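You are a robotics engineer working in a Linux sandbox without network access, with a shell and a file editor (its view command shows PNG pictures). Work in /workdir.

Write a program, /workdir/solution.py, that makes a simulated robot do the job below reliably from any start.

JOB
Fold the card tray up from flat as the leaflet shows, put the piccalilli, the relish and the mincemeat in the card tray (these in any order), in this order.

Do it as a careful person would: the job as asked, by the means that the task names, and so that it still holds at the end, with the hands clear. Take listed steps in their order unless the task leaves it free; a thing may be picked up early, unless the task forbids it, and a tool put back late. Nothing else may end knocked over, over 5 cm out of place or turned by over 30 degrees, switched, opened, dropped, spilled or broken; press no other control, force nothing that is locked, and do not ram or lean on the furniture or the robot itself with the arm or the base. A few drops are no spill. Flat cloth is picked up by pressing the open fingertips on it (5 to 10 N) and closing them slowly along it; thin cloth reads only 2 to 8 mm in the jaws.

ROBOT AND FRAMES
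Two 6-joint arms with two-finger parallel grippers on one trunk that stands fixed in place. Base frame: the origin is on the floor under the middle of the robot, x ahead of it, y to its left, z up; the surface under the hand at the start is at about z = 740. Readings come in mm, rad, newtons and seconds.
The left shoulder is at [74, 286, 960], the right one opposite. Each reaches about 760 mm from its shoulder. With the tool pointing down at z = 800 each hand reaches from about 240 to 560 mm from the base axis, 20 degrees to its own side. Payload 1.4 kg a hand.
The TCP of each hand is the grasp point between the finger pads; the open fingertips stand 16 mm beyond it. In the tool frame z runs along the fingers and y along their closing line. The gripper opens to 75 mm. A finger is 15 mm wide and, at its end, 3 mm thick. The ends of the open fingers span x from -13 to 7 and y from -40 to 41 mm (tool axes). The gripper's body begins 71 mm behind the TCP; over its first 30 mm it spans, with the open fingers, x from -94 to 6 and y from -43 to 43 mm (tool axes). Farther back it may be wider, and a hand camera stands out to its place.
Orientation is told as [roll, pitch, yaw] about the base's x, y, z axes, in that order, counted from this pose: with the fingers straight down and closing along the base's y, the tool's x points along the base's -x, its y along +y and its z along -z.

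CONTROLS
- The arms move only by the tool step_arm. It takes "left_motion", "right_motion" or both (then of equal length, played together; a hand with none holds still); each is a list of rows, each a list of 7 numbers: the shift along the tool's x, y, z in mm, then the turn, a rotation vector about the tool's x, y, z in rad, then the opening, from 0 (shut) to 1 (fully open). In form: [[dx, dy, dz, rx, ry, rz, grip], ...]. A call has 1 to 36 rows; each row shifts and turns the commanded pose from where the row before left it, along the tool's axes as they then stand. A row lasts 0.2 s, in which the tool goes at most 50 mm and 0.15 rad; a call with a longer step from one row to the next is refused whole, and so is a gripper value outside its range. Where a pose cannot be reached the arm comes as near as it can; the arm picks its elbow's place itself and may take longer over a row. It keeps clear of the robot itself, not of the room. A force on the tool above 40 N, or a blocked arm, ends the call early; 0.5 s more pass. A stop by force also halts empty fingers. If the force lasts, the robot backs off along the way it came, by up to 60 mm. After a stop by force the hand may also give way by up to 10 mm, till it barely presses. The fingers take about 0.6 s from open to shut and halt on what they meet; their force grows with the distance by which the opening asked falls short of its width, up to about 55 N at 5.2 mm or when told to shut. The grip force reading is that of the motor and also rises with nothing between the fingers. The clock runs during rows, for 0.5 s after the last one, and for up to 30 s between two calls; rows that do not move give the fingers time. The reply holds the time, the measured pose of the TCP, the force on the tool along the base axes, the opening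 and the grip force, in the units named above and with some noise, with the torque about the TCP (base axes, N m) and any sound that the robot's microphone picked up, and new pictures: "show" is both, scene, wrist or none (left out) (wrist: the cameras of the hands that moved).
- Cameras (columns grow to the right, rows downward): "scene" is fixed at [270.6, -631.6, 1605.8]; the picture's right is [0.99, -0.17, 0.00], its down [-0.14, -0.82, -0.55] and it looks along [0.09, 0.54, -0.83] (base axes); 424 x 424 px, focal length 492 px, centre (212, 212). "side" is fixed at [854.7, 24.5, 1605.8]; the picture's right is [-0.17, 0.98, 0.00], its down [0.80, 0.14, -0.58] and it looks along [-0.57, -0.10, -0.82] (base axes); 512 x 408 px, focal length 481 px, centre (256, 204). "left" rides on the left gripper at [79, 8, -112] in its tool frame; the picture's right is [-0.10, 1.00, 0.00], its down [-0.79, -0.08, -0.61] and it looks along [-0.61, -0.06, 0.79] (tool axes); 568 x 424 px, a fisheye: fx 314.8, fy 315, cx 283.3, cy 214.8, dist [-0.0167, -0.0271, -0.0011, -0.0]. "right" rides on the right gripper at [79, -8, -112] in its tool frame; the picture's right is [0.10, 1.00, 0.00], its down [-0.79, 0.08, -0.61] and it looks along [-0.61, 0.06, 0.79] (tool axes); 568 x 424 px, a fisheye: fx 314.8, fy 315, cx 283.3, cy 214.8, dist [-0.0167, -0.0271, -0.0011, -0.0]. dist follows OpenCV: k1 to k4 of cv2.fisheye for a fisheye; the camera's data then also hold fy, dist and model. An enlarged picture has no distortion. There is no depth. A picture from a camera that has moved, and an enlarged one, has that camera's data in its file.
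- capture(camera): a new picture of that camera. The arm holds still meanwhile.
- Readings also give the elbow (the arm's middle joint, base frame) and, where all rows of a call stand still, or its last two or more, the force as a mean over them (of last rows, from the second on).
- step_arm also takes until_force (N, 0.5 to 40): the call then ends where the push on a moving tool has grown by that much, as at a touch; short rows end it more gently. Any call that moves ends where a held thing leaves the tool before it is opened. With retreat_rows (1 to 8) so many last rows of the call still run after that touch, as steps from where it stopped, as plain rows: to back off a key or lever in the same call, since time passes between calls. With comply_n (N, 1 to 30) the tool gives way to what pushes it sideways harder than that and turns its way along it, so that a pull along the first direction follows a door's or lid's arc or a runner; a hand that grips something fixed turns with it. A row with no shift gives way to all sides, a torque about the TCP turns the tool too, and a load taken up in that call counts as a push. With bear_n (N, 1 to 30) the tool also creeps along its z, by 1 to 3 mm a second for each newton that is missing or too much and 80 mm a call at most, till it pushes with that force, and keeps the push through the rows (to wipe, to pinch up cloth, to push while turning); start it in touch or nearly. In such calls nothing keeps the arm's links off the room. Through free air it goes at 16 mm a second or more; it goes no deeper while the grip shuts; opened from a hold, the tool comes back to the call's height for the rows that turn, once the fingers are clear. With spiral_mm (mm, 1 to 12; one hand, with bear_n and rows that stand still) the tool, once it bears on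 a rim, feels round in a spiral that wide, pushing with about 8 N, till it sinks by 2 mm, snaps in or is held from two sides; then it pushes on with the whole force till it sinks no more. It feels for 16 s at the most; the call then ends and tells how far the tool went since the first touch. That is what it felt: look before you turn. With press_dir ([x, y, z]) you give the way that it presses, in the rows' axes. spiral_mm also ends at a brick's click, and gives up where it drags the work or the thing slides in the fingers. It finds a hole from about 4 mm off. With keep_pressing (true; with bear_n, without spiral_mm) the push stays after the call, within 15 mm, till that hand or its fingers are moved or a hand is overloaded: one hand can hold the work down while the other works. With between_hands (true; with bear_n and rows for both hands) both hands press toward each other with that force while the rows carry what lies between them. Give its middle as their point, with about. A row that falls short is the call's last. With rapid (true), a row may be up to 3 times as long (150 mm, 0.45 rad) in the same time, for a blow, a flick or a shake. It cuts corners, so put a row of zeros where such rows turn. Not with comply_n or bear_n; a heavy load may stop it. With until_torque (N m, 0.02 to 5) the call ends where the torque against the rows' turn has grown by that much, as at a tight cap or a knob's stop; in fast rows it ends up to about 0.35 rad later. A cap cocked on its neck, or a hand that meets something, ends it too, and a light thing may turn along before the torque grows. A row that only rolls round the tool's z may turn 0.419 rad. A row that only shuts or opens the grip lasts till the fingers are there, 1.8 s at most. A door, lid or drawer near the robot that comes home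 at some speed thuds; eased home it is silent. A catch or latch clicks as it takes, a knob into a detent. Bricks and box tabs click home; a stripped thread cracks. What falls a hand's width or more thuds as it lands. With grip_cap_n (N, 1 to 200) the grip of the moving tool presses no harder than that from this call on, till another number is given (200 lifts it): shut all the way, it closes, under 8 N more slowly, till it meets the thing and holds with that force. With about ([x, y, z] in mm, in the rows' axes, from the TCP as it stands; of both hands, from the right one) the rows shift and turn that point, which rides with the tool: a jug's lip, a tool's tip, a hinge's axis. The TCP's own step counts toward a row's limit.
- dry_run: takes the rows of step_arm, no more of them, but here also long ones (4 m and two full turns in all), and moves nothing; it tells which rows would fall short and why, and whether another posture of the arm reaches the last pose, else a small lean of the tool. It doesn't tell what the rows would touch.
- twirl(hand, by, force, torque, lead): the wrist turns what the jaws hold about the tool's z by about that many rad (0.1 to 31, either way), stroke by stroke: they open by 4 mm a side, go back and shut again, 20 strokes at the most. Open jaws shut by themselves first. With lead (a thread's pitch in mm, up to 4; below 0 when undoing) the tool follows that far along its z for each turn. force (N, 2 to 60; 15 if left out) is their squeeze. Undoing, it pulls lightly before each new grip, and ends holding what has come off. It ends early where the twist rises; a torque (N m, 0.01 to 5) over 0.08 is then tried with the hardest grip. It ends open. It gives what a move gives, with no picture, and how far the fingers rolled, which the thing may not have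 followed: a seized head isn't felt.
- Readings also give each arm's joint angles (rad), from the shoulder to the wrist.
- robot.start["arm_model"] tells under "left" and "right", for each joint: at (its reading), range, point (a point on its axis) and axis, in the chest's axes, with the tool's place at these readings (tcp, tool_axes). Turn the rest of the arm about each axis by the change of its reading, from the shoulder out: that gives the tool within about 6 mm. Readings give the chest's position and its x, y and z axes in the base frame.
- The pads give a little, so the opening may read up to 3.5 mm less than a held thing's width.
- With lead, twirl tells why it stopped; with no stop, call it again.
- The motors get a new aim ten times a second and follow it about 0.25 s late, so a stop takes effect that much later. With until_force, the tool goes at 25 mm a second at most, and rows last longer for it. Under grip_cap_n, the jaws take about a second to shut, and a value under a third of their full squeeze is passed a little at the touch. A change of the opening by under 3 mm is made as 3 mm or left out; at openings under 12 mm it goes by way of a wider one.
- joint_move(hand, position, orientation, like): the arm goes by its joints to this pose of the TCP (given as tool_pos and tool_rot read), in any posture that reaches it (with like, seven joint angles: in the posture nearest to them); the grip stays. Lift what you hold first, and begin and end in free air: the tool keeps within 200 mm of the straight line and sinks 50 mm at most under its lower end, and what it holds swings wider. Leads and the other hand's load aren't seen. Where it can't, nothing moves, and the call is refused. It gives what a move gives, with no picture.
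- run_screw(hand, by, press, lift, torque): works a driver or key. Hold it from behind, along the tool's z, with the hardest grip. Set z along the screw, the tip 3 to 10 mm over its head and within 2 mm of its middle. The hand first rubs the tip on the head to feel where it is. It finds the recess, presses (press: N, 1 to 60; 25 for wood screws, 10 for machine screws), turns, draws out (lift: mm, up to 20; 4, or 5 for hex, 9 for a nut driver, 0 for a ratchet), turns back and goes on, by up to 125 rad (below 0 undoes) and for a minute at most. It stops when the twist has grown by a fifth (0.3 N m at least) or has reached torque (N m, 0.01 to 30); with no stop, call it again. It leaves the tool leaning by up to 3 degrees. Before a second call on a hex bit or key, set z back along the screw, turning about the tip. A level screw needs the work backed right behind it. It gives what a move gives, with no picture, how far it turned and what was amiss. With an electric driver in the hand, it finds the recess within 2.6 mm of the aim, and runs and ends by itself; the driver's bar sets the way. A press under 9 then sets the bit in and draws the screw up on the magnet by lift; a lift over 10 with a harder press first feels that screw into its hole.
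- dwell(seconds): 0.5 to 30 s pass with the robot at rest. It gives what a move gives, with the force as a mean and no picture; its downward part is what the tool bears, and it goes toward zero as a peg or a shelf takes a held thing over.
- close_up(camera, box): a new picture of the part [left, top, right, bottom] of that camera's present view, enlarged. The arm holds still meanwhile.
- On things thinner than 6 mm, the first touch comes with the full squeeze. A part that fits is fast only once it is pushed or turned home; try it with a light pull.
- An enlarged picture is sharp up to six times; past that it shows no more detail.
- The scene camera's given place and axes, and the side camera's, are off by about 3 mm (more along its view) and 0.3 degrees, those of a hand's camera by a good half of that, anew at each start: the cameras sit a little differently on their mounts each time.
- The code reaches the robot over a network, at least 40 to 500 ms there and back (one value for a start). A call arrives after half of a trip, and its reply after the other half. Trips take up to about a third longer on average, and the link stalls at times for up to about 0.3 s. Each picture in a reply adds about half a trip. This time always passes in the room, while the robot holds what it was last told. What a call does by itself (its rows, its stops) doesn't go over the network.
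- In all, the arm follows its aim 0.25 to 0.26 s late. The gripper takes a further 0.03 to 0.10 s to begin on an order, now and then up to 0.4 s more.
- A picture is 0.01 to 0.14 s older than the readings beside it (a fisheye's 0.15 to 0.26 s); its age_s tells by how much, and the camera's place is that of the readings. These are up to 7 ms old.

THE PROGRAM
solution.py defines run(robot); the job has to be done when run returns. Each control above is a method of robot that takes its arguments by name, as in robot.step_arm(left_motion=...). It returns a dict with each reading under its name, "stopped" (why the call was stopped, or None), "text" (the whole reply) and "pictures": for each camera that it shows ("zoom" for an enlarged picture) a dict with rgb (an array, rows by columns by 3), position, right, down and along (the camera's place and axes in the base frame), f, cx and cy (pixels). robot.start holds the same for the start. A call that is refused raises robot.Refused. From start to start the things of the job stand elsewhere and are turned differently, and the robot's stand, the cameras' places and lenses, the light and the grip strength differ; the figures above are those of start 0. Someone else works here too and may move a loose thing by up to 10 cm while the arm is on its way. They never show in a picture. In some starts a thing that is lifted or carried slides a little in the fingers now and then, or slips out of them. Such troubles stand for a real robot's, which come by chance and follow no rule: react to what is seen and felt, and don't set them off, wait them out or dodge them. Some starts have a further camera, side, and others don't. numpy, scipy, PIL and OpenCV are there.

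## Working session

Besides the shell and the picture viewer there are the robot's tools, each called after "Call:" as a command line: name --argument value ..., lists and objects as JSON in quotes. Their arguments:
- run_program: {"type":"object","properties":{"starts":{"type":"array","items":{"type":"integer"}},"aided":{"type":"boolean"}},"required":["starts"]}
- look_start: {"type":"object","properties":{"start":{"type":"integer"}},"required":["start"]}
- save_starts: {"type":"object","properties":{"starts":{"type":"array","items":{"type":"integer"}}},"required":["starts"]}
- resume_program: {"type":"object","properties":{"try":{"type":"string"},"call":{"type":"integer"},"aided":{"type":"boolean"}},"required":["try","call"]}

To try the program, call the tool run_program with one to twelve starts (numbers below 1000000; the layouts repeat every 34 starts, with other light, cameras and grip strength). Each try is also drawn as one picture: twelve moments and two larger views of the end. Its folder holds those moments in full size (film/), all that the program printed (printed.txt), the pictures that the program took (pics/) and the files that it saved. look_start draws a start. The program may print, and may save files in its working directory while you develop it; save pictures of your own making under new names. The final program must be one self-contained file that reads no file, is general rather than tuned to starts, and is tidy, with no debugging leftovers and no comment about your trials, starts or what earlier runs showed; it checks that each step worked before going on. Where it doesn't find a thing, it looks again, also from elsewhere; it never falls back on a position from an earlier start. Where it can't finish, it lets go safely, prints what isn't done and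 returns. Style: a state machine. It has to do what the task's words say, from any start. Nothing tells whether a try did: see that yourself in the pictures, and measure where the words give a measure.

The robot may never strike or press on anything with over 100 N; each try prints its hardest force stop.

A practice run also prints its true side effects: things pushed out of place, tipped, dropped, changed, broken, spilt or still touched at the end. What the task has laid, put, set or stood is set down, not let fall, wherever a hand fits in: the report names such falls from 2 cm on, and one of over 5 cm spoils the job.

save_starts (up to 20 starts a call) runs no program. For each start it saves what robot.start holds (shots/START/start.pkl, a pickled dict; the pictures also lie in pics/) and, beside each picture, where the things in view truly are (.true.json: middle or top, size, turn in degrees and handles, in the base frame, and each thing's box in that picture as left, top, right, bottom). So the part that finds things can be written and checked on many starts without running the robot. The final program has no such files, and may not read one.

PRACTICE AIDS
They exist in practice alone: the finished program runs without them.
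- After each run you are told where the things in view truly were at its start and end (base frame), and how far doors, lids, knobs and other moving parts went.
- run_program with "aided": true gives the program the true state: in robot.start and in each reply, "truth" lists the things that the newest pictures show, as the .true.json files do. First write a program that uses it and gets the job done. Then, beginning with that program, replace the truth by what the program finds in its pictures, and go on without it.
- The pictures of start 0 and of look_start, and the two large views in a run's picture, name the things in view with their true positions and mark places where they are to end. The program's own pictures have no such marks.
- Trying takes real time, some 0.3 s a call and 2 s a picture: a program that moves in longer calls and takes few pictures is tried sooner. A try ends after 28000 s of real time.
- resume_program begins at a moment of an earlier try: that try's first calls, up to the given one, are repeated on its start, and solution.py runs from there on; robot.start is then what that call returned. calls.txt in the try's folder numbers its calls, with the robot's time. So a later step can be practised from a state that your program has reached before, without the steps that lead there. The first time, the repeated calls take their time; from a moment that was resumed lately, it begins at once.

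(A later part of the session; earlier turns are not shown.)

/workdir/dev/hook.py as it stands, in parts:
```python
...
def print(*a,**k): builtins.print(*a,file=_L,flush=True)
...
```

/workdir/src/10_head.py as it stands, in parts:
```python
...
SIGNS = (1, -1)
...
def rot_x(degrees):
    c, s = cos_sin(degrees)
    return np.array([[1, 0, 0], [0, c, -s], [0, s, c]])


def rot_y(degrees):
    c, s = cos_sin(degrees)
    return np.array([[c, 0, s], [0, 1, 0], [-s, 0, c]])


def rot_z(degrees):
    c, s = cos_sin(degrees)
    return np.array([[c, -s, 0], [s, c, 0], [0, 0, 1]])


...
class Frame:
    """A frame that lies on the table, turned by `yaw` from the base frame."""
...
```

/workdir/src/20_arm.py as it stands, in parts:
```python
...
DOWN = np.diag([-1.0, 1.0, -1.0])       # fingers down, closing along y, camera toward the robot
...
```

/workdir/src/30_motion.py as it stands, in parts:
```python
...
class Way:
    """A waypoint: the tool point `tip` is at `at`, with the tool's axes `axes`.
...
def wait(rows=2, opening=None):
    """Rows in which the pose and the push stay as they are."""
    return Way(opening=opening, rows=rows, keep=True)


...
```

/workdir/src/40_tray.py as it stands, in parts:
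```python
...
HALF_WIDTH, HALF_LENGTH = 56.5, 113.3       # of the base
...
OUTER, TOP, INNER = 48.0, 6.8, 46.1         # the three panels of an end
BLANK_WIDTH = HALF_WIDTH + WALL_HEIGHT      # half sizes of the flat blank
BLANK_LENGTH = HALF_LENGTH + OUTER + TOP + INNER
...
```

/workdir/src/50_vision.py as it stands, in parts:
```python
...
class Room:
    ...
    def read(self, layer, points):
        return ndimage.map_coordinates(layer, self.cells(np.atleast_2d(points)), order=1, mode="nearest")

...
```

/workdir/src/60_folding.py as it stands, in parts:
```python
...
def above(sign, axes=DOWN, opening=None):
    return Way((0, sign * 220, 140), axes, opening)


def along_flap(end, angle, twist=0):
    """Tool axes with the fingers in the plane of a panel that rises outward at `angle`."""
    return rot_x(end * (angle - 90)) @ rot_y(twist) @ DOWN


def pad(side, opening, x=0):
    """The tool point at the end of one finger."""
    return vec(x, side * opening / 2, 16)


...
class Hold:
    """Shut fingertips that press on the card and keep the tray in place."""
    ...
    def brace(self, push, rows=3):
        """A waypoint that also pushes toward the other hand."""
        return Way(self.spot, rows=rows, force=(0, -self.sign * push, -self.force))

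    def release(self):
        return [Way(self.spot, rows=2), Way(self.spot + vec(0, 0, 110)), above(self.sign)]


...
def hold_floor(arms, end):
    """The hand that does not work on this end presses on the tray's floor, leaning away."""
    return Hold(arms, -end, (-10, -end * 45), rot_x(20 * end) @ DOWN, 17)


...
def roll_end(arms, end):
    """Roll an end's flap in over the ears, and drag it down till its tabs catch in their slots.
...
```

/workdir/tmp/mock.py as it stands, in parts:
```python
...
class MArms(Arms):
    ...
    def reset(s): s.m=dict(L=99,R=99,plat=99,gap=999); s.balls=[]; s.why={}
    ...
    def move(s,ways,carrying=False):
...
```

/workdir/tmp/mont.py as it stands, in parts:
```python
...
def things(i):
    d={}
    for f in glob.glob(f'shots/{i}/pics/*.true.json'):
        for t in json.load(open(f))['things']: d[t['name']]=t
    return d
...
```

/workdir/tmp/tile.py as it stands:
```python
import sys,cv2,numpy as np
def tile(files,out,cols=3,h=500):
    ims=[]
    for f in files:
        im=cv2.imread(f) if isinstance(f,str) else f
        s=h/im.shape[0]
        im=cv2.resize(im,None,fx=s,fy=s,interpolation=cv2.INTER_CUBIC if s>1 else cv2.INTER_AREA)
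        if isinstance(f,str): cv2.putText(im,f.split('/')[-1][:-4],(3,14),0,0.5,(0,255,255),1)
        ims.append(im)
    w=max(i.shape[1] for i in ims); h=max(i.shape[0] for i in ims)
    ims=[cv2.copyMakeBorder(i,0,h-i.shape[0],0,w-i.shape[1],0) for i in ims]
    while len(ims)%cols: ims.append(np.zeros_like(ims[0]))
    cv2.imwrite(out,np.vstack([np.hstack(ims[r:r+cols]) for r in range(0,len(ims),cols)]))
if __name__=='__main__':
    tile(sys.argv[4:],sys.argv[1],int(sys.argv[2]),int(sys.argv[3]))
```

```bash
cd /workdir; cat src/90_job.py; cat dev/x3.py; cat dev/hook.py; cat tmp/dev.sh tmp/brief.sh tmp/vlog.sh tmp/build.sh
```

```text
# --------------------------------------------------------------------------- job

JARS = 3
SLOT = 62.0                     # from the tray's middle to the outer jars
MAX_TRIES = 5                   # of one step

# Poses to look from: x, y (toward the hand's own side) and z of the fingertips, heading and lean.
SURVEY_POSES = ((330, 160, 200, 0, 8), (340, 400, 200, 0, 8), (400, 330, 190, -90, 0),
                (400, 170, 170, -60, 0), (330, 200, 180, 30, 20))
SECOND_SURVEY_POSES = ((420, 250, 240, 0, 20), (380, 430, 200, 45, 10), (440, 300, 200, -70, 10),
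                       (300, 300, 180, -100, 0), (400, 150, 160, 0, 0))
TRAY_POSES = ((-25, 140, 165, 0, 0), (0, 150, 180, -90, 0))
CALIBRATION_POSES = TRAY_POSES + ((-40, 150, 110, -120, 0), (10, 150, 110, -50, 25), (40, 160, 110, -20, -15),
                                  (40, 120, 120, 50, 0))


class Job:
    """The state machine.  Each state does its work and returns the next state with its arguments."""

    def __init__(self, robot):
        self.arms = Arms(robot)
        self.tray = self.room = self.home = None
        self.jars = []                          # x and y of each jar, in the base frame
        self.batches = []                       # sightings of the flat blank
        self.tuned = False
        self.locked = set()                     # ends whose tabs have clicked home
        self.tries = collections.Counter()

    def run(self):
        state = (self.survey,)
        while state:
            try:
                state = state[0](*state[1:])
            except Trouble as trouble:
                print(f"{state[0].__name__}: {trouble}")
                state = (self.recover,) if self.allowed(self.recover, limit=25) else None
        self.report()

    def allowed(self, state, *arguments, limit=MAX_TRIES):
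        """Count a try of a step; False once it has been tried too often."""
        key = (state.__name__, *arguments)
        self.tries[key] += 1
        return self.tries[key] <= limit

    # ---- looking

    def views_from(self, frame, poses):
        """Pictures of both hands from these poses, or from nearer the robot where there is no room."""
        def viewpoint(sign, x, y, z, heading, lean):
            ways = [Way((x - back, sign * y, z), leaned(sign * heading, lean), FULL) for back in range(0, 101, 20)]
            return self.arms.roomiest(ways, lambda way: {sign: [way]})

        self.arms.frame, views = frame, []
        for pose in poses:
            self.arms.move({sign: [viewpoint(sign, *pose), wait()] for sign in SIGNS})
            self.arms.make_exact()
            views += [self.arms.picture(sign) for sign in SIGNS]
        return views

    def calibrate(self, views, frame, sightings):
        """Add views of the flat blank to the arms' calibration."""
        for _ in range(2):
            frame = calibrate(self.arms.calibration, self.batches + [(frame, sightings)])[-1]
            sightings = [seen for view in views if (seen := sight_blank(view, frame))]
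        self.batches.append((frame, sightings))
        self.tray = Tray.flat(calibrate(self.arms.calibration, self.batches)[-1])
        self.arms.recalibrated()

    def see_jars(self, views):
        found = find_jars(views, np.arange(170, 780, 1.5), np.arange(-620, 620, 1.5))
        self.jars = [jar for jar, score in found[:JARS] if score > 0.7]

    def survey(self):
        """Find the blank, the jars and the free room on the table."""
        views = []
        for poses in (SURVEY_POSES, SECOND_SURVEY_POSES):
            views += self.views_from(Frame(), poses)
            frame, sightings = find_blank(views)
            if all(sum(seen.view.calibration.sign == s for seen in sightings) >= 2 for s in SIGNS):
                self.batches = []
                self.calibrate(views, frame, sightings)
                self.see_jars(views)
                if len(self.jars) == JARS:
                    break
        if self.tray is None:
            return (self.survey,) if self.allowed(self.survey, limit=1) else None
        self.room = self.arms.surroundings = Room(views, self.tray.frame, self.jars)
        self.home = choose_home(self.room)
        return (self.decide,)

    def seek_jars(self):
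        """Look the whole table over for the jars."""
        views = []
        for poses in (SURVEY_POSES, SECOND_SURVEY_POSES):
            views += self.views_from(Frame(), poses)
            self.see_jars(views)
            if len(self.jars) == JARS:
                break
        return (self.look,)

    def look(self):
        """Measure the tray from above its working place, or from elsewhere if it is not seen well."""
        views = []
        over = replace(self.home, y=np.clip(self.tray.frame.y, -80, 110))
        for frame, poses in ((over, TRAY_POSES), (Frame(), SURVEY_POSES)):
            views += self.views_from(frame, poses)
            tray, share = fit_tray(views, self.tray)
            if share > 0.85 - 0.12 * len(self.loaded()):
                self.tray = tray
                return (self.decide,)
        raise Trouble("the tray is not seen as it should be")

    def tune(self):
        """Calibrate the arms where they will fold, and feel for the height of the fingertips."""
        views = self.views_from(self.home, CALIBRATION_POSES)
        frame = fit_tray(views[:4], self.tray)[0].frame
        self.calibrate(views, frame, [seen for view in views if (seen := sight_blank(view, frame))])
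        arms = self.arms
        arms.frame = self.tray.frame
        arms.move({s: [Way((-10, s * 140, 110), DOWN, 0)] for s in SIGNS})
        landed = arms.land({s: Way((-10, s * 140, CARD - 3), DOWN, 0) for s in SIGNS})
        arms.move({s: [Way(landed[s], rows=3, force=(0, 0, -20)), wait()] for s in SIGNS})
        errors = {s: CARD - arms.where(s)[2] for s in SIGNS}
        arms.move({s: [Way(rows=2), Way(landed[s] + vec(0, 0, 110)), above(s)] for s in SIGNS})
        for sign in SIGNS:
            arms.calibration[sign].tip_lift += errors[sign]
        arms.recalibrated()
        self.tuned = True
        return (self.decide,)

    # ---- deciding

    def loaded(self):
        """The places of the jars that stand in the tray, in its frame."""
        places = [self.tray.frame.from_base((*jar, TABLE))[:2] for jar in self.jars]
        return [p for p in places if self.locked and abs(p[0]) < HALF_WIDTH - 15 and abs(p[1]) < HALF_LENGTH - 20]

    def loose(self):
        """The numbers of the jars that are not in the tray, the nearest to it first."""
        places = [self.tray.frame.from_base((*jar, TABLE))[:2] for jar in self.jars]
        outside = [k for k, p in enumerate(places) if not any((p == q).all() for q in self.loaded())]
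        return sorted(outside, key=lambda k: norm(places[k]))

    def is_astray(self, distance, angle):
        frame = self.tray.frame
        return norm(frame.origin - self.home.origin) > distance or abs(frame.yaw - self.home.yaw) > angle

    def next_fold(self):
        """The next step of folding that the tray needs, with its arguments; None when it is folded."""
        tray, ends = self.tray, [end for end in SIGNS if end not in self.locked]
        for end in ends:
            if tray.outer(end) < 20 and tray.flap(end) < 45:
                return (self.pry_flap if tray.flap(end) < 15 else self.crease_flap), end
        for side in (-1, 1):
            if tray.wall(side) < 50:
                return self.raise_wall, side
            ears_flat = all(tray.ear(end, side) < 30 for end in SIGNS)
            if tray.wall(side) < 84 and ears_flat and self.tries["press_wall", side] < 2:
                return self.press_wall, side
        for end, side in itertools.product(ends, SIGNS):
            if tray.ear(end, side) < 60 and tray.outer(end) < 20:
                return self.fold_ear, end, side
        for end in ends:
            if tray.outer(end) < 20:
                return self.lift_end, end
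            return (self.roll_end if tray.flap(end) < 225 else self.press_end), end
        return None

    def next_step(self):
        if len(self.jars) < JARS and self.tries["seek_jars",] < 2:
            return (self.seek_jars,)
        if not (fold := self.next_fold()):
            return (self.load, self.loose()[0]) if self.loose() else None
        for number in self.loose():
            if in_the_way(self.jars[number], self.tray.frame, self.home)[0]:
                return self.park, number
        if not self.tuned:
            return (self.drag if self.is_astray(14, 3) else self.tune,)
        if self.is_astray(25, 5):
            return (self.shift_tray if max(map(self.tray.wall, SIGNS)) > 60 else self.drag,)
        return fold

    def decide(self):
        step = self.next_step()
        self.arms.frame = self.tray.frame
        return step if step and self.allowed(*step, limit=12 if len(step) == 1 else MAX_TRIES) else (self.finish,)

    # ---- folding

    def expect(self, index, value):
        self.tray = self.tray.but(index, value)
        return (self.look,)

    def drag(self):
        Mover(self.arms, self.room, self.tray, self.jars).drag(self.home)
        return self.expect(POSE, astuple(self.home))

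    def shift_tray(self):
        shift_tray(self.arms, self.tray, self.home)
        return self.expect(POSE, astuple(self.home))

    def pry_flap(self, end):
        pry_flap(self.arms, end)
        return self.expect(CHAIN[end], (0, 0, 40))

    def crease_flap(self, end):
        crease_flap(self.arms, end)
        return self.expect(CHAIN[end], (0, 0, 62))

    def raise_wall(self, side):
        raise_wall(self.arms, self.tray, side, self.home)
        return self.expect(POSE + [WALL[side]], (*astuple(self.home), 73))

    def press_wall(self, side):
        press_wall(self.arms, side)
        return self.expect(WALL[side], 85)

    def fold_ear(self, end, side):
        fold_ear(self.arms, self.tray, end, side)
        return self.expect(EAR[end, side], 86)

    def lift_end(self, end):
        lift_end(self.arms, end)
        return self.expect(CHAIN[end], (38, 2, 53))

    def roll_end(self, end):
        roll_end(self.arms, end)
        return self.expect(CHAIN[end], (90, 73, 106))

    def press_end(self, end):
        clicks = self.arms.clicks
        press_end(self.arms, end)
        if self.arms.clicks > clicks:
            self.locked.add(end)
        return self.expect(CHAIN[end], (90, 85, 94))

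    # ---- jars

    def mover_for(self, number):
        return Mover(self.arms, self.room, self.tray, self.jars[:number] + self.jars[number + 1:])

    def pick_up(self, mover, number, grip):
        """Take a jar; False if it is not where it was."""
        sign = grip[0]
        self.arms.frame = self.home
        self.arms.move({sign: [Way((0, sign * 220, 160))], -sign: [Way((0, -sign * 300, 180), across(-sign), FULL)]})
        self.arms.frame = Frame()
        seen = mover.hover(self.jars[number], grip)
        if seen is None or norm(seen - self.jars[number]) > 25:
            return False
        self.jars[number] = seen
        mover.take(seen, grip)
        return True

    def park(self, number):
        """Stand a jar aside, where a hand can later take it from straight above."""
        mover = self.mover_for(number)
        grip, spot, heading = mover.plan_parking(self.jars[number], self.home)
        if not self.pick_up(mover, number, grip):
            return (self.seek_jars,)
        mover.carry(grip, self.jars[number], spot, heading)
        mover.set_down(grip, spot, heading)
        self.jars[number] = spot
        return (self.decide,) if any(in_the_way(self.jars, self.tray.frame, self.home)) else (self.look,)

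    def free_slot(self, sign):
        """Where along the tray the next jar goes: the ends first, then between the two."""
        taken = [place[1] for place in self.loaded()]
        for y in (-sign * SLOT, sign * SLOT):
            if all(abs(y - other) > 2 * JAR_RADIUS + 4 for other in taken):
                return y
        return np.mean(taken)

    def load(self, number):
        mover = self.mover_for(number)
        grip = next(mover.grips(self.jars[number], (0, 12)), None)
        if grip is None:
            return self.park, number
        if not self.pick_up(mover, number, grip):
            return (self.seek_jars,)
        frame, sign = self.tray.frame, grip[0]
        spot, heading = frame.to_base((0, self.free_slot(sign), 0))[:2], frame.yaw - 90 * sign
        mover.carry(grip, self.jars[number], spot, heading)
        mover.set_down(grip, spot, heading, CARD)
        self.jars[number] = spot
        return (self.look,)

    # ---- ending

    def let_go(self):
        """Stop pushing, open the hands and draw them back and up."""
        arms = self.arms
        arms.frame = Frame()
        arms.move({s: [Way(rows=2), wait(3, min(FULL, arms.width(s) + 22))] for s in SIGNS})
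        back = {s: arms.where(s) - 60 * arms.aim[s].axes[:, 2] for s in SIGNS}
        arms.move({s: [Way(back[s], rows=4), Way((*back[s][:2], max(back[s][2], 140)))]
                   for s in SIGNS if arms.where(s)[2] < 130} or {1: [wait(1)]})

    def recover(self):
        self.let_go()
        return (self.look if self.room else self.survey,)

    def finish(self):
        self.arms.frame = self.home
        self.arms.move({s: [Way((0, s * 260, 200), opening=FULL)] for s in SIGNS})
        return None

    def report(self):
        undone = []
        if self.tray is None:
            undone.append("the blank was not found")
        elif len(self.locked) < 2:
            undone.append("the tray is not folded and locked")
        elif len(self.loaded()) < JARS:
            undone.append(f"{JARS - len(self.loaded())} of the jars are not in the tray")
        print("Not done: " + "; ".join(undone) if undone else "Done: the tray is folded and holds the three jars.")


def run(robot):
    Job(robot).run()
HY,HL,TW=-55,18,0
def roll_end(arms, end):
    x=-20
    def backing(y, z, lean, opening, inward=0, down=0):
        return Way((x, end*y, z), along_flap(end, 90 - lean), opening, 3, pad(end, opening), (0,-end*inward, -down))
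    def hooking(yaw, rise, opening=66, z=23, down=0, rows=3, push=5):
        axes = rot_z(-end*yaw) @ along_flap(end, 90+rise)
        lever = axes @ (pad(end, opening, 1) - pad(-end, opening, 7))
        return Way((x, end*105.4, z), axes, opening, rows, pad(-end, opening, 7), (0, end*push, -down), tuple(np.cross(lever, (0,0,-down))))
    wall = HALF_LENGTH + 3.7
    arms.move({end: [above(end, DOWN, 47)]})
    hold = Hold(arms, -end, (-10, end * HY), rot_x(HL * end) @ rot_y(TW) @ DOWN, 17)
    arms.move({end: [backing(215, 95, 45, 47), backing(215, 34, 45, 47), backing(175, 34, 45, 47, 2),
                     backing(142, 34, 45, 47, 3), backing(124, 34, 42, 47, 3, 1), backing(wall, 35, 35, 44, 2.5, 2),
                     wait(1), backing(wall, 36, 18, 38, 2.5, 3), backing(wall, 36, 0, 31, 2.5, 3), wait(1)],
               -end: [wait(12), hold.brace(2, 6)]})
    arms.move({end: [way for z, opening in ((30, 25), (25, 20), (22, 15), (22, 12))
                     for way in (backing(wall, z, 0, opening, 2, 6), wait(1))]})
    arms.move({end: [hooking(0,0,12),wait(1)],-end:[hold.brace(-4)]})
    for w in (hooking(0,2,40,rows=4),hooking(40,5,rows=6),hooking(55,17),hooking(65,28),hooking(72,33),hooking(82,33),hooking(82,25,z=21),hooking(82,25,z=21,down=10),hooking(82,25,z=21,down=16),hooking(82,25,z=21,down=22)):
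        arms.move({end:[w,wait(2)]})
    arms.move({end:[hooking(82,25,push=0),Way((x,end*95,30),tip=pad(-end,66,7)),Way((x,end*95,110),tip=pad(-end,66,7))],-end:[hold.brace(0)]})
    arms.move({end:[above(end)],-end: hold.release()})


# ======== dev hook
import pickle, builtins, base64, zlib, time, traceback
np.set_printoptions(precision=1,suppress=True,linewidth=200)
_L=open('log.txt','w')
def print(*a,**k): builtins.print(*a,file=_L,flush=True)
OPT=dict(truth_hinges=False,stop=None,resume=None,verbose=False,save_views=True,first=None)
class Spy:
    def __init__(s,r): s.r=r; s.n=0; s.truth={}; s.start=r.start; s.Refused=r.Refused; s.pics=[]; s.note(r.start); s.t=0
    def note(s,r):
        for x in r.get('truth') or []: s.truth[x['name']]=x
        s.t=r.get('t',0)
    def __getattr__(s,name):
        def call(**k):
            s.n+=1; r=getattr(s.r,name)(**k); s.note(r)
            x=[l[:110] for l in r['text'].split('\n') if l and not l.startswith(('stops so','t:','left_','right_','chest','left joints','right joints','stopped','picture','truth','left:','right:'))]
            if r.get('stopped') or (x and name!='capture'): print('   #%d'%s.n,name,(r.get('stopped') or '')[:110],*x)
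            return r
        return call
def true_tray(spy,ref=None):
    T=spy.truth
    if 'card tray' not in T: return None
    t=T['card tray']; ref=0 if ref is None else ref; yaw=(t['yaw']-90-ref+90)%180-90+ref; flip=abs((t['yaw']-90-yaw+180)%360-180)<90
    f={'front':'back','back':'front','left':'right','right':'left'} if flip else {}
    g=lambda n:T.get('card tray '+' '.join(f.get(w,w) for w in n.split()),{'now':np.nan})['now']
    return Tray([*t['centre'][:2],yaw,g('back wall'),g('front wall')]+[g(f'{e} {s} ear') for e in('left','right') for s in('back','front')]+[g(f'{e} {n}') for e in('left','right') for n in('outer wall','wall top','inner wall')])
def fmt(v):
    r=lambda a:' '.join('%.0f'%x for x in a)
    return f'{v[0]:.0f},{v[1]:.0f},{v[2]:.1f} W {r(v[3:5])} E {r(v[5:9])} L {r(v[9:12])} R {r(v[12:15])}'
_fit=fit_tray; _pic=Arms.picture; _move=Arms.move
def picture(self,sign):
    p=self.robot.capture(camera=HANDS[sign])['pictures'][HANDS[sign]]; v=View(p,self.joints(sign),self.calibration[sign])
    v.raw={k:(cv2.imencode('.png',x)[1] if k=='rgb' else x) for k,x in p.items()}; return v
Arms.picture=picture
def raw(views): return [(v.raw,v.joints,v.calibration.sign,v.calibration.values.copy(),v.calibration.tip_lift) for v in views]
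def fit_tray(views,expected,*a,**k):
    spy=JOB.arms.robot; t0=time.time(); tray,share=_fit(views,expected,*a,**k); T=true_tray(spy,tray.values[2])
    if OPT['save_views']: pickle.dump((raw(views),expected.values,None if T is None else T.values,tray.values),open('look%03d.pkl'%spy.n,'wb'))
    if T is None: print('   fit',fmt(tray.values),'%.2f'%share)
    else:
        e=tray.values-T.values; print('   true',fmt(T.values),'| err',e[:3],{i:round(x) for i,x in enumerate(e) if i>2 and abs(x)>(1.5 if i<5 else 7)},'%.2f'%share,'tilt',spy.truth['card tray']['tilt'])
        if OPT['truth_hinges']: tray=tray.but(slice(3,15),np.where(np.isnan(T.values[3:]),tray.values[3:],T.values[3:])); share=1
    return tray,share
def move(self,ways,*a,**k):
    _move(self,ways,*a,**k); v=OPT['verbose']
    if v and STATE in v:
        spy=self.robot; s='   #%d '%spy.n
        for g in ways:
            A=self.aim[g]; p=self.where(g); s+=f"{HANDS[g][0]} {p} e{p-self.frame.from_base(A.position+A.axes@A.tip)} F{self.force(g).round()} w{self.width(g)} g{self.grip_force(g):.0f} "
        if spy.truth:
            spy.note(spy.r.capture(camera=HANDS[list(ways)[0]])); spy.n+=1; s+='\n        '+fmt(true_tray(spy,self.frame.yaw).values)+' t%d'%spy.truth['card tray']['tilt']
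        print(s)
Arms.move=move
def snapshot(job):
    d=dict(job.__dict__); d.pop('survey',None); a=d.pop('arms'); A={k:v for k,v in a.__dict__.items() if k not in('robot','reply','surroundings')}
    if job.tuned: d['batches']=[]
    d['batches']=[(astuple(f),[(s.view.joints,s.view.calibration.sign,s.place,s.axes,s.weights) for s in S]) for f,S in d['batches']]
    d['tray']=job.tray and job.tray.values; d['home']=job.home and astuple(job.home); d['room']=job.room and {k:v.astype(np.float16) for k,v in job.room.__dict__.items()}
    A['frame']=astuple(A['frame']); A['calibration']={s:(c.values,c.tip_lift) for s,c in A['calibration'].items()}; A['aim']={s:dict(x.__dict__) for s,x in A['aim'].items()}
    return d,A
def restore(job,d,A):
    a=job.arms; a.__dict__.update(A); a.frame=Frame(*A['frame']); a.calibration={s:Calibration(s,*c) for s,c in A['calibration'].items()}; a.aim={s:Aim(**x) for s,x in A['aim'].items()}
    job.__dict__.update(d); job.tray=Tray(d['tray']); job.home=Frame(*d['home']); job.room=Room.__new__(Room); job.room.__dict__.update({k:v.astype(float) for k,v in d['room'].items()})
    a.surroundings=job.room
    def view(q,s): v=View.__new__(View); v.joints=q; v.calibration=a.calibration[s]; return v
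    job.batches=[(Frame(*f),[Sighting(view(q,s),*r) for q,s,*r in S]) for f,S in d['batches']]
def wrap(name):
    f=getattr(Job,name)
    def g(self,*a):
        global STATE
        spy=self.arms.robot; STATE=name
        if name not in('decide','look'):
            print('@%d t%.0f'%(spy.n,spy.t),name,*a)
            if self.room: open('state%03d.pkl'%spy.n,'wb').write(zlib.compress(pickle.dumps((spy.n,name,a,*snapshot(self)))))
            if name=='recover' and OPT.get('no_recover'): return None
            if OPT.get('once') and name in OPT['once'] and self.tries[(name,*a)]>1: return None
            if OPT['stop'] and (name,*a)[:len(OPT['stop'])]==OPT['stop']: return None
        r=f(self,*a)
        if name=='survey' and self.room: print('   blank',fmt(self.tray.values)[:16],'home',astuple(self.home),'jars',np.array(self.jars).round().tolist())
        if name=='tune':
            C=self.arms.calibration; fr,S=self.batches[-1]; T=true_tray(spy,self.tray.values[2])
            print('   res',np.array([norm(s.view.camera()[0]+200*s.view.camera()[1][:,2]-self.tray.frame.to_base(s.place+200*s.axes[:,2])) for s in S]),'lift',np.array([C[s].tip_lift for s in SIGNS]),'mount',[C[s].values[9:12] for s in SIGNS])
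        return r
    g.__name__=name; setattr(Job,name,g)
for _n in 'survey seek_jars look tune decide drag shift_tray pry_flap crease_flap raise_wall press_wall fold_ear lift_end roll_end press_end park load recover finish'.split():
    if hasattr(Job,_n): wrap(_n)
def run(robot):
    global JOB,STATE
    STATE=''; spy=Spy(robot)
    if OPT['resume']:
        n,name,a,d,A=pickle.loads(zlib.decompress(base64.b64decode(OPT['resume']))); spy.n=n
        spy.start=spy.dwell(seconds=.5); JOB=Job(spy); restore(JOB,d,A); nxt=OPT['first'] or (name,*a)
        JOB.survey=lambda:(getattr(JOB,nxt[0]),*nxt[1:])
    else: JOB=Job(spy)
    try: JOB.run()
    except SystemExit: pass
    except Exception: print(traceback.format_exc()); raise
    print('end #%d t%.0f'%(spy.n,spy.t),'clicks',JOB.arms.clicks)
#!/bin/bash
# dev.sh "opt=..,opt=.." [statefile] [extra.py]
cd /workdir; cat src/*.py dev/hook.py > solution.py; echo "OPT.update($1)" >> solution.py
if [ -n "$2" ]; then echo "OPT['resume']='$(base64 -w0 $2)'" >> solution.py; fi
if [ -n "$3" ]; then cat $3 >> solution.py; fi
python3 -m py_compile solution.py
#!/bin/bash
# brief.sh run  : one line per step
for d in /workdir/runs/$1*; do echo "== $(basename $d)"; grep -v '^   #[0-9]* [lr] \[' $d/log.txt | grep -v '^        ' | sed 's/ | err.*tilt/ t/; s/the commanded pose is now.*//; s/(the readings.*//; s/ t[0-9]* / /; s/step_arm stopped in//; s/-0 /0 /g' | awk '/^@/{printf "\n%s",$0;next}{printf " %s",$0}' | sed 's/   */ /g; s/ true / /; s/ t 0//' | cut -c1-${2:-170}; echo; done
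#!/bin/bash
cd /workdir; d=${1:-$(ls -d runs/*|tail -1)}; echo $d
sed 's/^        [0-9]*,\(-*[0-9]*\),[-0-9.]* W/      W/; s/the commanded pose is now.*//; s/(the readings.*//; s/ | err.*//' $d/log.txt | awk '/^      W/{printf " |%s",$0;next}{printf "\n%s",$0}' | sed 's/  */ /g; s/\. / /g; s/\.\]/]/g; s/-0 /0 /g; s/ t0//; s/ r \[[^|]*|/ |/' | cut -c1-${2:-160}; echo; grep -A12 Traceback $d/printed.txt|tail -3
#!/bin/bash
cd /workdir; cat src/*.py "$@" > solution.py; python3 -m py_compile solution.py
```

```bash
cd /workdir; cat tmp/mock.py tmp/g2.py; ls runs | tail -12; nproc; free -g | head -2
```

```text
import sys; sys.path[:0]=['/workdir','/workdir/tmp']
import glob,os
for _f in sorted(glob.glob('/workdir/src/*.py'))+os.environ.get('X','').split(): exec(compile(open(_f).read(),_f,'exec'))
np.set_printoptions(precision=1,suppress=True,linewidth=200)
class Mock:
    class Refused(Exception): pass
    def __init__(s):
        s.pose={g:(vec(350,g*230,900),DOWN) for g in SIGNS}; s.start=s.reply(); s.calls=0
    def reply(s):
        r={'stopped':None,'text':''}
        for g in SIGNS:
            h=HANDS[g]; p,R=s.pose[g]
            r.update({h+'_tool_pos':p,h+'_tool_rot':Rotation.from_matrix(R@DOWN).as_euler('xyz'),h+'_width':2.,h+'_grip_force':0,h+'_wrist_force':vec(0,0,0),h+'_wrist_torque':vec(0,0,0)})
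        return r
    def step_arm(s,**k):
        s.calls+=1
        for g in SIGNS:
            p,R=s.pose[g]
            for r in k.get(HANDS[g]+'_motion',[]): p=p+R@r[:3]; R=R@from_rotvec(r[3:6])
            s.pose[g]=p,R
        return s.reply()
    def dwell(s,seconds): return s.reply()
class MArms(Arms):
    def __init__(s):
        super().__init__(Mock()); s.reset()
    def reset(s): s.m=dict(L=99,R=99,plat=99,gap=999); s.balls=[]; s.why={}
    def force(s,g): return vec(0,0,-20)
    def where(s,g,tip=None):
        a=s.aim[g]; p=s.frame.from_base(a.position+a.axes@a.tip); p[2]=max(p[2],0); return p
    def commanded_joints(s,g,aim):
        q,r=super().commanded_joints(g,aim); return q,(max(r,-11) if s.soft else r)
    soft=False
    def move(s,ways,carrying=False):
        s.soft=True; plan={g:s.interpolate(g,w) for g,w in ways.items()}; s.soft=False
        n=max(map(len,plan.values()))
        for i in range(0,n,2):
            A={g:(plan[g][min(i,len(plan[g])-1)] if g in plan else s.aim[g]) for g in SIGNS}; Q={}
            for g in SIGNS:
                q,r=s.commanded_joints(g,A[g]); Q[g]=q; k='L' if g>0 else 'R'
                if r<s.m[k]:
                    s.m[k]=r; d=np.minimum(q-JOINT_LOW,JOINT_HIGH-q); s.why[k]='J%d'%(d.argmin()+1) if abs(200*d.min()-r)<1e-6 else 'far'
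                s.m['plat']=min(s.m['plat'],gap_to_platform(q,g))
                c,rad=hand_balls(A[g].position,A[g].axes,A[g].opening); s.balls.append(np.c_[s.frame.from_base(c),rad])
            s.m['gap']=min(s.m['gap'],gap_between_arms(Q[1],Q[-1]))
        for g in plan: s.aim[g]=plan[g][-1]
def steps(f):
    T=Tray.flat(f); W=T.but([3,4],85)
    S={}
    for e in SIGNS: S['pry%+d'%e]=lambda a,e=e:pry_flap(a,e); S['crease%+d'%e]=lambda a,e=e:crease_flap(a,e)
    S['front1']=lambda a:raise_wall(a,T,-1,f); S['back2']=lambda a:raise_wall(a,T.but(4,85),1,f)
    S['back1']=lambda a:raise_wall(a,T,1,f); S['front2']=lambda a:raise_wall(a,T.but(3,85),-1,f)
    for s in SIGNS: S['press%+d'%s]=lambda a,s=s:press_wall(a,s)
    for e in SIGNS:
        for s in SIGNS: S['ear%+d%+d'%(e,s)]=lambda a,e=e,s=s:fold_ear(a,W,e,s)
    for e in SIGNS:
        S['top%+d'%e]=lambda a,e=e:lift_end(a,e); S['roll%+d'%e]=lambda a,e=e:roll_end(a,e); S['end%+d'%e]=lambda a,e=e:press_end(a,e)
    S['shift']=lambda a:shift_tray(a,W,f)
    return S
def evaluate(f,only=None):
    out={}
    for n,fn in steps(f).items():
        if only and not n.startswith(only): continue
        a=MArms(); a.frame=f; a.move({g:[above(g)] for g in SIGNS}); a.reset(); fn(a); out[n]=(dict(a.m),dict(a.why),np.vstack(a.balls))
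    return out
if __name__=='__main__':
    F=[Frame(*eval(x)) for x in sys.argv[1:]]; E=[evaluate(f) for f in F]
    for n in E[0]:
        print(n.ljust(9),' | '.join(' '.join((f"{k}{m[k]:.0f}"+why.get(k,'')) for k in m if m[k]<(55 if k=='gap' else 22)).ljust(30) for m,why,_ in (e[n] for e in E)))
from mock import *
import sys
for f in (Frame(392,-10,-11),Frame(365,-25,-11),Frame(415,10,-8)):
  for end in SIGNS:
    a=MArms(); a.frame=f; a.move({g:[above(g)] for g in SIGNS}); a.reset(); eval(sys.argv[1]); print(f,end,{k:round(v) for k,v in a.m.items()},a.why)
076_start19
076_start2
076_start30
077_start2
078_start2
079_start2
080_start2
081_start2
082_start2
083_start2
084_start2
085_start2
2
               total        used        free      shared  buff/cache   available
Mem:               3           0           3           0           0           3
```

```bash
cd /workdir; tmp/brief.sh 076 150
```

```text
== 076_start16

@0 survey blank 424,-84,2.0 W 0 home (392, -10, -11) jars [[666.0, -202.0], [617.0, 121.0], [631.0, 10.0]]
@15 drag 403,-14,-3.0 W 0 0 E 0 0 0 0 L 0 0 0 R 0 0 0 0
@28 drag 391,-9,-9.0 W 0 0 E 0 0 0 0 L 0 0 0 R 0 0 0 0
@41 tune 391,-9,-9.0 W 0 0 E 0 0 0 0 L 0 0 0 R 0 0 0 0 res [1.9 1.9 0.9 1.3 0.9 1.5 1. 1. 1.6 1.2 0.6 1.3] lift [1.1 1.4] mount [array([ 0.2, -0.9, 0.
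@63 pry_flap 1 391,-9,-9.0 W 0 0 E 0 0 0 0 L 0 2 31 R 0 0 0 0
@74 crease_flap 1 390,-14,-9.0 W 0 0 E 0 0 0 0 L 0 0 53 R 0 0 0 0
@82 pry_flap -1 391,-14,-9.0 W 0 0 E 0 0 0 0 L 0 0 53 R 0 2 34 0
@93 crease_flap -1 391,-3,-8.0 W 0 0 E 0 0 0 0 L 0 0 53 R 0 0 53 0
@101 raise_wall -1 396,-3,-10.0 W 1 66 E 0 0 1 0 L 0 2 53 R 0 0 52 0
@113 press_wall -1 #115 row 16 (right hand): the force on the tool passed its limit at 43 N press_wall: stopped in row 16 (right hand): the force on t
@116 recover recover: a pose is out of the right arm's reach
@117 recover recover: a pose is out of the right arm's reach
@118 recover recover: a pose is out of the right arm's reach
@119 recover recover: a pose is out of the right arm's reach
@120 recover recover: a pose is out of the right arm's reach
@121 recover recover: a pose is out of the right arm's reach
@122 recover recover: a pose is out of the right arm's reach
@123 recover recover: a pose is out of the right arm's reach
@124 recover recover: a pose is out of the right arm's reach
@125 recover recover: a pose is out of the right arm's reach
@126 recover recover: a pose is out of the right arm's reach
@127 recover recover: a pose is out of the right arm's reach
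@128 recover recover: a pose is out of the right arm's reach
@129 recover recover: a pose is out of the right arm's reach
@130 recover recover: a pose is out of the right arm's reach
@131 recover recover: a pose is out of the right arm's reach
@132 recover recover: a pose is out of the right arm's reach
@133 recover recover: a pose is out of the right arm's reach
@134 recover recover: a pose is out of the right arm's reach
@135 recover recover: a pose is out of the right arm's reach
@136 recover recover: a pose is out of the right arm's reach
@137 recover recover: a pose is out of the right arm's reach
@138 recover recover: a pose is out of the right arm's reach
@139 recover recover: a pose is out of the right arm's reach
@140 recover recover: a pose is out of the right arm's reach Not done: the tray is not folded and locked end #141 clicks 0

== 076_start19

@0 survey blank 362,51,-7.2 W 0 home (392, -10, -11) jars [[605.0, -151.0], [248.0, 277.0], [278.0, -184.0]]
@15 park 2
@22 park 1 361,47,-7.0 W 0 0 E 0 0 0 0 L 0 0 0 R 0 0 0 0
@35 drag 389,-8,-12.0 W 0 0 E 0 0 0 0 L 0 0 0 R 0 0 0 0
@48 tune 389,-8,-12.0 W 0 0 E 0 0 0 0 L 0 0 0 R 0 0 0 0 res [1.6 2.9 0.9 0.7 1.5 2.1 1.9 1.5 2. 1.2 1.6 1.8] lift [0.2 1.7] mount [array([ 0.2, 0.3, -
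@70 pry_flap 1 389,-8,-12.0 W 0 0 E 0 0 0 0 L 0 2 34 R 0 0 0 0
@81 crease_flap 1 #82 row 17 (left hand): the arm was blocked; crease_flap: stopped in row 17 (left hand): the arm was blocked; 
@83 recover 389,-8,-12.0 W 0 0 E 0 0 0 0 L 0 2 34 R 0 0 0 0
@93 crease_flap 1 #94 row 18 (left hand): the arm was blocked; crease_flap: stopped in row 18 (left hand): the arm was blocked; 
@95 recover 389,-8,-12.0 W 0 0 E 0 0 0 0 L 0 2 34 R 0 0 0 0
@105 crease_flap 1 #106 row 18 (left hand): the arm was blocked (forearm on something outside); crease_flap: stopped in row 18 (left hand): the arm wa
@107 recover 389,-8,-12.0 W 0 0 E 0 0 0 0 L 0 2 34 R 0 0 0 0
@117 crease_flap 1 #118 row 18 (left hand): the arm was blocked; crease_flap: stopped in row 18 (left hand): the arm was blocked; 
@119 recover 389,-8,-12.0 W 0 0 E 0 0 0 0 L 0 2 34 R 0 0 0 0
@129 crease_flap 1 #130 row 20 (left hand): the arm was blocked; crease_flap: stopped in row 20 (left hand): the arm was blocked; 
@131 recover 389,-8,-12.0 W 0 0 E 0 0 0 0 L 0 2 34 R 0 0 0 0
@141 finish Not done: the tray is not folded and locked end #142 clicks 0

== 076_start2

@0 survey blank 432,-51,4.3 W 0 home (392, -10, -11) jars [[445.0, 313.0], [315.0, -362.0], [494.0, -388.0]]
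@15 park 1
@22 park 2
@29 park 0 433,-54,4.0 W 0 0 E 0 0 0 0 L 0 0 0 R 0 0 0 0
@42 drag 391,-15,-6.0 W 0 0 E 0 0 0 0 L 0 0 0 R 0 0 0 0
@55 drag 393,-13,-8.0 W 0 0 E 0 0 0 0 L 0 0 0 R 0 0 0 0
@68 drag 395,-13,-9.0 W 0 0 E 0 0 0 0 L 0 0 0 R 0 0 0 0
@81 tune 395,-13,-9.0 W 0 0 E 0 0 0 0 L 0 0 0 R 0 0 0 0 res [1.9 2.3 0.8 0.8 1.3 1.7 1.6 0.6 0.8 1. 1.8 1.3] lift [0.2 1.3] mount [array([ 1. , 0.6, -
@103 pry_flap 1 395,-13,-9.0 W 0 0 E 0 0 0 0 L 0 2 32 R 0 0 0 0
@114 crease_flap 1 392,-21,-10.0 W 0 0 E 0 0 0 0 L 0 0 53 R 0 0 0 0
@122 pry_flap -1 392,-21,-10.0 W 0 0 E 0 0 0 0 L 0 0 53 R 0 1 37 0
@133 crease_flap -1 392,-11,-10.0 W 0 0 E 0 0 0 0 L 0 0 53 R 0 0 53 0
@141 raise_wall -1 401,-14,-10.0 W 1 64 E 0 0 0 0 L 0 2 53 R 0 0 53 0
@153 press_wall -1 408,-14,-10.0 W 1 85 E 0 -8 0 -8 L 0 2 53 R 0 0 53 0
@163 raise_wall 1 390,-16,-11.0 W 66 85 E 0 -5 0 -5 L 0 1 53 R 0 0 53 0
@175 press_wall 1 389,-16,-11.0 W 85 85 E -7 -5 -7 -5 L 0 1 53 R 0 0 53 0
@185 fold_ear 1 1 391,-15,-8.0 W 82 84 E 83 -5 -7 -5 L 0 1 53 R 0 0 53 0
@207 fold_ear 1 -1 391,-14,-8.0 W 82 85 E 83 91 -7 -5 L 0 1 53 R 0 0 53 0
@229 fold_ear -1 1 390,-15,-10.0 W 82 85 E 83 91 86 -5 L 0 1 53 R 0 0 53 0
@251 fold_ear -1 -1 388,-15,-10.0 W 82 85 E 83 91 86 89 L 0 1 53 R 0 0 52 0
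@273 crease_top 1 387,-20,-10.0 W 82 85 E 83 91 86 89 L 22 3 53 R 0 0 52 0
@303 roll_end 1 #322 row 5 (left hand): the held thing left the tool; #333 row 3 (left hand): the held thing left the tool; 387,-21,-10.0 W 80 81 E 83
@350 roll_end 1 Not done: the tray is not folded and locked end #350 clicks 0

== 076_start30

@0 survey blank 514,94,-57.8 W 0 home (398, -10, -11) jars [[463.0, -149.0], [583.0, -287.0], [472.0, 374.0]]
@15 park 0
@22 park 2
@25 seek_jars 502,97,-58.0 W 0 0 E 0 0 0 0 L 0 0 0 R 0 0 0 0
@46 park 1 502,97,-58.0 W 0 0 E 0 0 0 0 L 0 0 0 R 0 0 0 0
@59 drag drag: a pose is out of the left arm's reach
@59 recover 502,97,-58.0 W 0 0 E 0 0 0 0 L 0 0 0 R 0 0 0 0
@67 drag drag: a pose is out of the left arm's reach
@67 recover 502,97,-58.0 W 0 0 E 0 0 0 0 L 0 0 0 R 0 0 0 0
@75 drag drag: a pose is out of the left arm's reach
@75 recover 502,97,-58.0 W 0 0 E 0 0 0 0 L 0 0 0 R 0 0 0 0
@83 drag drag: a pose is out of the left arm's reach
@83 recover 502,97,-58.0 W 0 0 E 0 0 0 0 L 0 0 0 R 0 0 0 0
@91 drag drag: a pose is out of the left arm's reach
@91 recover 502,97,-58.0 W 0 0 E 0 0 0 0 L 0 0 0 R 0 0 0 0
@99 drag drag: a pose is out of the left arm's reach
@99 recover 502,97,-58.0 W 0 0 E 0 0 0 0 L 0 0 0 R 0 0 0 0
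@107 drag drag: a pose is out of the left arm's reach
@107 recover 502,97,-58.0 W 0 0 E 0 0 0 0 L 0 0 0 R 0 0 0 0
@115 drag drag: a pose is out of the left arm's reach
@115 recover 502,97,-58.0 W 0 0 E 0 0 0 0 L 0 0 0 R 0 0 0 0
@123 drag drag: a pose is out of the left arm's reach
@123 recover 502,97,-58.0 W 0 0 E 0 0 0 0 L 0 0 0 R 0 0 0 0
@131 drag drag: a pose is out of the left arm's reach
@131 recover 502,97,-58.0 W 0 0 E 0 0 0 0 L 0 0 0 R 0 0 0 0
@139 drag drag: a pose is out of the left arm's reach
@139 recover 502,97,-58.0 W 0 0 E 0 0 0 0 L 0 0 0 R 0 0 0 0
@147 drag drag: a pose is out of the left arm's reach
@147 recover 502,97,-58.0 W 0 0 E 0 0 0 0 L 0 0 0 R 0 0 0 0
@155 finish Not done: the tray is not folded and locked end #156 clicks 0
```

```bash
cd /workdir; python3 - <<'E'
import re
p='src/60_folding.py'; s=open(p).read()
a=s.index('def roll_end'); b=s.index('def press_end')
s=s[:a]+'''def roll_end(arms, end):
    """Roll an end's flap in over the ears and press it down till its tabs click into their slots.

    One finger pushes the flap up and over while the other backs the outer wall.  The
    first then keeps the flap against the ears, and the hand turns the second onto the top.
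    """
    x, wall, wide = -20, HALF_LENGTH + 3.7, 66

    def backing(y, z, lean, opening, inward=0, down=0):
        return Way((x, end * y, z), along_flap(end, 90 - lean), opening, 3, pad(end, opening),
                   (0, -end * inward, -down))

    def hooking(yaw, rise, opening=wide, z=23, down=0, outward=5, y=105.4, rows=3):
        axes, hook = rot_z(-end * yaw) @ along_flap(end, 90 + rise), pad(-end, opening, 7)
        torque = np.cross(axes @ (pad(end, opening, 1) - hook), (0, 0, -down))
        return Way((x, end * y, z), axes, opening, rows, hook, (0, end * outward, -down), tuple(torque))

    def slowly(ways, rows=2):
        return [step for way in ways for step in (way, wait(rows))]

    arms.move({end: [above(end, DOWN, 47)]})
    hold = hold_floor(arms, end)
    arms.move({end: [backing(215, 95, 45, 47), backing(215, 34, 45, 47), backing(175, 34, 45, 47, 2),
                     backing(142, 34, 45, 47, 3), backing(124, 34, 42, 47, 3, 1), backing(wall, 35, 35, 44, 2.5, 2),
                     wait(1), backing(wall, 36, 18, 38, 2.5, 3), backing(wall, 36, 0, 31, 2.5, 3), wait(1)],
               -end: [wait(12), hold.brace(2, 6)]})
    arms.move({end: slowly([backing(wall, z, 0, opening, 2, 6)
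                            for z, opening in ((30, 25), (25, 20), (22, 15), (22, 12))], 1)})
    arms.move({end: [hooking(0, 0, 12), wait(1)], -end: [hold.brace(-4)]})
    arms.move({end: slowly([hooking(0, 2, 40, rows=4), hooking(40, 5, rows=6), hooking(55, 17), hooking(65, 28),
                            hooking(72, 33), hooking(82, 33)])})
    clicks = arms.clicks
    for down in (0, 10, 16, 22):
        arms.move({end: slowly([hooking(82, 25, z=21, down=down)], 3)})
        if arms.clicks >= clicks + TABS:
            break
    arms.move({end: [hooking(82, 25, outward=0)] + [hooking(82, 25, z=z, outward=0, y=95, rows=2) for z in (30, 110)],
               -end: [hold.brace(0)]})
    arms.move({end: [above(end)], -end: hold.release()})


'''+s[b:]
s=s.replace('''    return Hold(arms, -end, (-10, -end * 45), rot_x(20 * end) @ DOWN, 17)''','''    return Hold(arms, -end, (HX, -end * HY), rot_x(HL * end) @ rot_y(TW) @ DOWN, 17)''')
open(p,'w').write(s)
p='src/40_tray.py'; s=open(p).read()
s=s.replace('''BLANK_WIDTH = HALF''','''TABS = 2                                    # on the edge of each end's last panel
BLANK_WIDTH = HALF''')
open(p,'w').write(s)
E
cd tmp; cat > g3.py <<'E'
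from mock import *
import mock
for HX,HY,HL,TW in ((-10,55,18,0),(-10,45,20,0),(-28,55,18,10),(-28,55,18,0),(10,55,18,0),(-10,45,26,0),(-28,45,26,10),(10,55,18,-15),(-35,50,22,14)):
  mock.__dict__.update(HX=HX,HY=HY,HL=HL,TW=TW); o=[]
  for fn in (lift_end,roll_end):
   for f in (Frame(392,-10,-11),Frame(365,-25,-11)):
    for end in SIGNS:
      a=MArms(); a.frame=f; a.move({g:[above(g)] for g in SIGNS}); a.reset(); fn(a,end); o.append('%3.0f/%3.0f'%(a.m['gap'],min(a.m['L'],a.m['R'],a.m['plat'])))
  print((HX,HY,HL,TW),*o)
E
python3 g3.py
```

```text
(-10, 55, 18, 0)  70/ 68  63/ 68  65/ 71  59/ 64  30/ 68  26/ 66  30/ 64  26/ 42
(-10, 45, 20, 0)  67/ 68  60/ 68  62/ 71  56/ 64  26/ 68  22/ 66  25/ 64  22/ 42
(-28, 55, 18, 10)  65/ 68  60/ 65  60/ 79  61/ 64  28/ 68  34/ 65  27/ 79  33/ 42
(-28, 55, 18, 0)  74/ 68  64/ 68  69/ 53  60/ 64  31/ 68  19/ 66  30/ 46  19/ 42
(10, 55, 18, 0)  68/ 68  66/ 68  63/ 79  62/ 64  37/ 68  37/ 66  36/ 79  37/ 42
(-10, 45, 26, 0)  89/ 68  81/ 68  84/ 66  77/ 64  39/ 68  36/ 66  38/ 59  36/ 42
(-28, 45, 26, 10)  82/ 68  74/ 67  78/ 79  75/ 64  35/ 68  39/ 66  34/ 74  38/ 42
(10, 55, 18, -15)  79/ 68  72/ 68  79/ 44  69/ 64  32/ 63  21/ 66  28/ 36  22/ 42
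(-35, 50, 22, 14)  73/ 68  61/ 56  69/ 79  62/ 64  31/ 68  38/ 56  30/ 79  37/ 42
```

```bash
cd /workdir; sed -i 's/(HX, -end \* HY), rot_x(HL \* end) @ rot_y(TW) @ DOWN/(-10, -end * 44), rot_x(25 * end) @ DOWN/' src/60_folding.py; cat tmp/mont.py | head -20; cd tmp; python3 - <<'E'
from mont import things
T=things(19)
for k,v in (T.items() if isinstance(T,dict) else [(t['name'],t) for t in T]):
    if 'card tray ' not in k: print(k,{a:b for a,b in v.items() if a not in('name','box')})
E
cat t5.py | head -40
```

```text
import pickle,json,numpy as np,cv2,glob
def things(i):
    d={}
    for f in glob.glob(f'shots/{i}/pics/*.true.json'):
        for t in json.load(open(f))['things']: d[t['name']]=t
    return d
if __name__=='__main__':
  ims=[]
  for i in range(34):
    s=pickle.load(open(f'shots/{i}/start.pkl','rb'))
    d=things(i)
    print(i,list(s['pictures']),[ (n[:10],d[n]['centre'],d[n]['size'],d[n]['yaw']) if n=='card tray' else (n[:3],d[n]['centre'][:2],d[n]['size'][1:]) for n in ['card tray','piccalilli','relish','mincemeat'] if n in d], [n for n in d if not n.startswith('card tray') and n not in ('piccalilli','relish','mincemeat')])
    im=s['pictures']['scene']['rgb'].copy()
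    im=cv2.resize(im,(424,424))
    cv2.putText(im,str(i),(5,25),0,1,(255,255,0),2)
    ims.append(im)
  while len(ims)%12: ims.append(np.zeros_like(ims[0]))
  for k in range(3):
    m=np.vstack([np.hstack(ims[k*12+r*4:k*12+r*4+4]) for r in range(3)])
    cv2.imwrite(f'tmp/m{k}.png',m[...,::-1])
from mock import *
import pickle,glob,time
# pose lists
a=MArms()
for fr,P in((Frame(),SURVEY_POSES),(Frame(),SECOND_SURVEY_POSES),(Frame(392,-10,-11),CALIBRATION_POSES),(Frame(420,-10,-11),CALIBRATION_POSES),(Frame(362,-10,-11),CALIBRATION_POSES)):
    a.frame=fr
    for x,y,z,h,l in P:
        a.reset(); a.move({s:[Way((x,s*y,z),leaned(s*h,l),FULL)] for s in SIGNS}); print({k:round(v) for k,v in a.m.items() if v<(60 if k=='gap' else 25)},end=' ')
    print()
for f in sorted(glob.glob('/workdir/runs/074*/survey.pkl')):
    truth,out,chk=pickle.load(open(f,'rb')); job=Job(Mock()); job.arms=a=MArms(); cal=a.calibration
    views=[View(p,q,cal[s]) for s,q,p in out]; job.calibrate(views,*find_blank(views)); job.see_jars(views)
    job.room=Room(views,job.tray.frame,job.jars); job.home=choose_home(job.room); print(f.split('/')[3],job.tray.values[:3],job.home)
    while True:
        st=job.next_step(); t0=time.time(); a.reset()
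        if st[0].__name__!='park': break
        m=job.mover_for(st[1]); g,spot,h=m.plan_parking(job.jars[st[1]],job.home); print('  park',job.jars[st[1]],g,spot,h,round(time.time()-t0,1)); job.jars[st[1]]=spot
    m=Mover(a,job.room,job.tray,job.jars)
    for part in(1,.6,.3):
        p=m.plan_drag([job.tray.frame.toward(job.home,part*k/3) for k in range(4)])
        if p: print('  drag',part,[(v[0][:2],np.degrees(to_rotvec(v[1]@DOWN))) for v in p.values()],round(time.time()-t0,1)); break
```

```bash
cd /workdir; ls runs/076_start19 runs/076_start19/film | head -60 | tr '\n' ' '
```

```text
runs/076_start19: calls.txt film film.png log.txt look035.pkl look048.pkl look066.pkl look081.pkl look093.pkl look105.pkl look117.pkl look129.pkl look141.pkl pics printed.txt solution.py state015.pkl state022.pkl state035.pkl state048.pkl state070.pkl state081.pkl state083.pkl state093.pkl state095.pkl state105.pkl state107.pkl state117.pkl state119.pkl state129.pkl state131.pkl state141.pkl  runs/076_start19/film: 00_0s.png 01_21s.png 02_51s.png 03_71s.png 04_92s.png 05_116s.png 06_130s.png 07_163s.png 08_196s.png 09_233s.png 10_282s.png 11_319s.png 
```

```bash
cd /workdir; python3 - <<'E'
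import sys; sys.path.insert(0,'tmp')
from mont import things
T=things(19)
for k,v in T.items():
    if 'card tray ' not in k: print(k,{a:b for a,b in v.items() if a not in('name','box')})
E
python3 tmp/tile.py tmp/a.png 2 420 runs/076_start19/film/05_116s.png shots/19/pics/*scene.png
```

```text
card tray {'centre': [361.0, 47.0, 741.0], 'size': [226.0, 113.0, 3.0], 'yaw': -97.0, 'tilt': 0, 'foot_top_z': [740.0, 743.0]}
piccalilli {'centre': [249.0, 272.0, 775.0], 'size': [52.0, 52.0, 70.0], 'yaw': -60.0, 'tilt': 0, 'foot_top_z': [740.0, 810.0]}
relish {'centre': [277.0, -186.0, 775.0], 'size': [52.0, 52.0, 70.0], 'yaw': 92.0, 'tilt': 0, 'foot_top_z': [740.0, 810.0]}
mincemeat {'centre': [601.0, -155.0, 775.0], 'size': [52.0, 52.0, 70.0], 'yaw': 21.0, 'tilt': 0, 'foot_top_z': [740.0, 810.0]}
```

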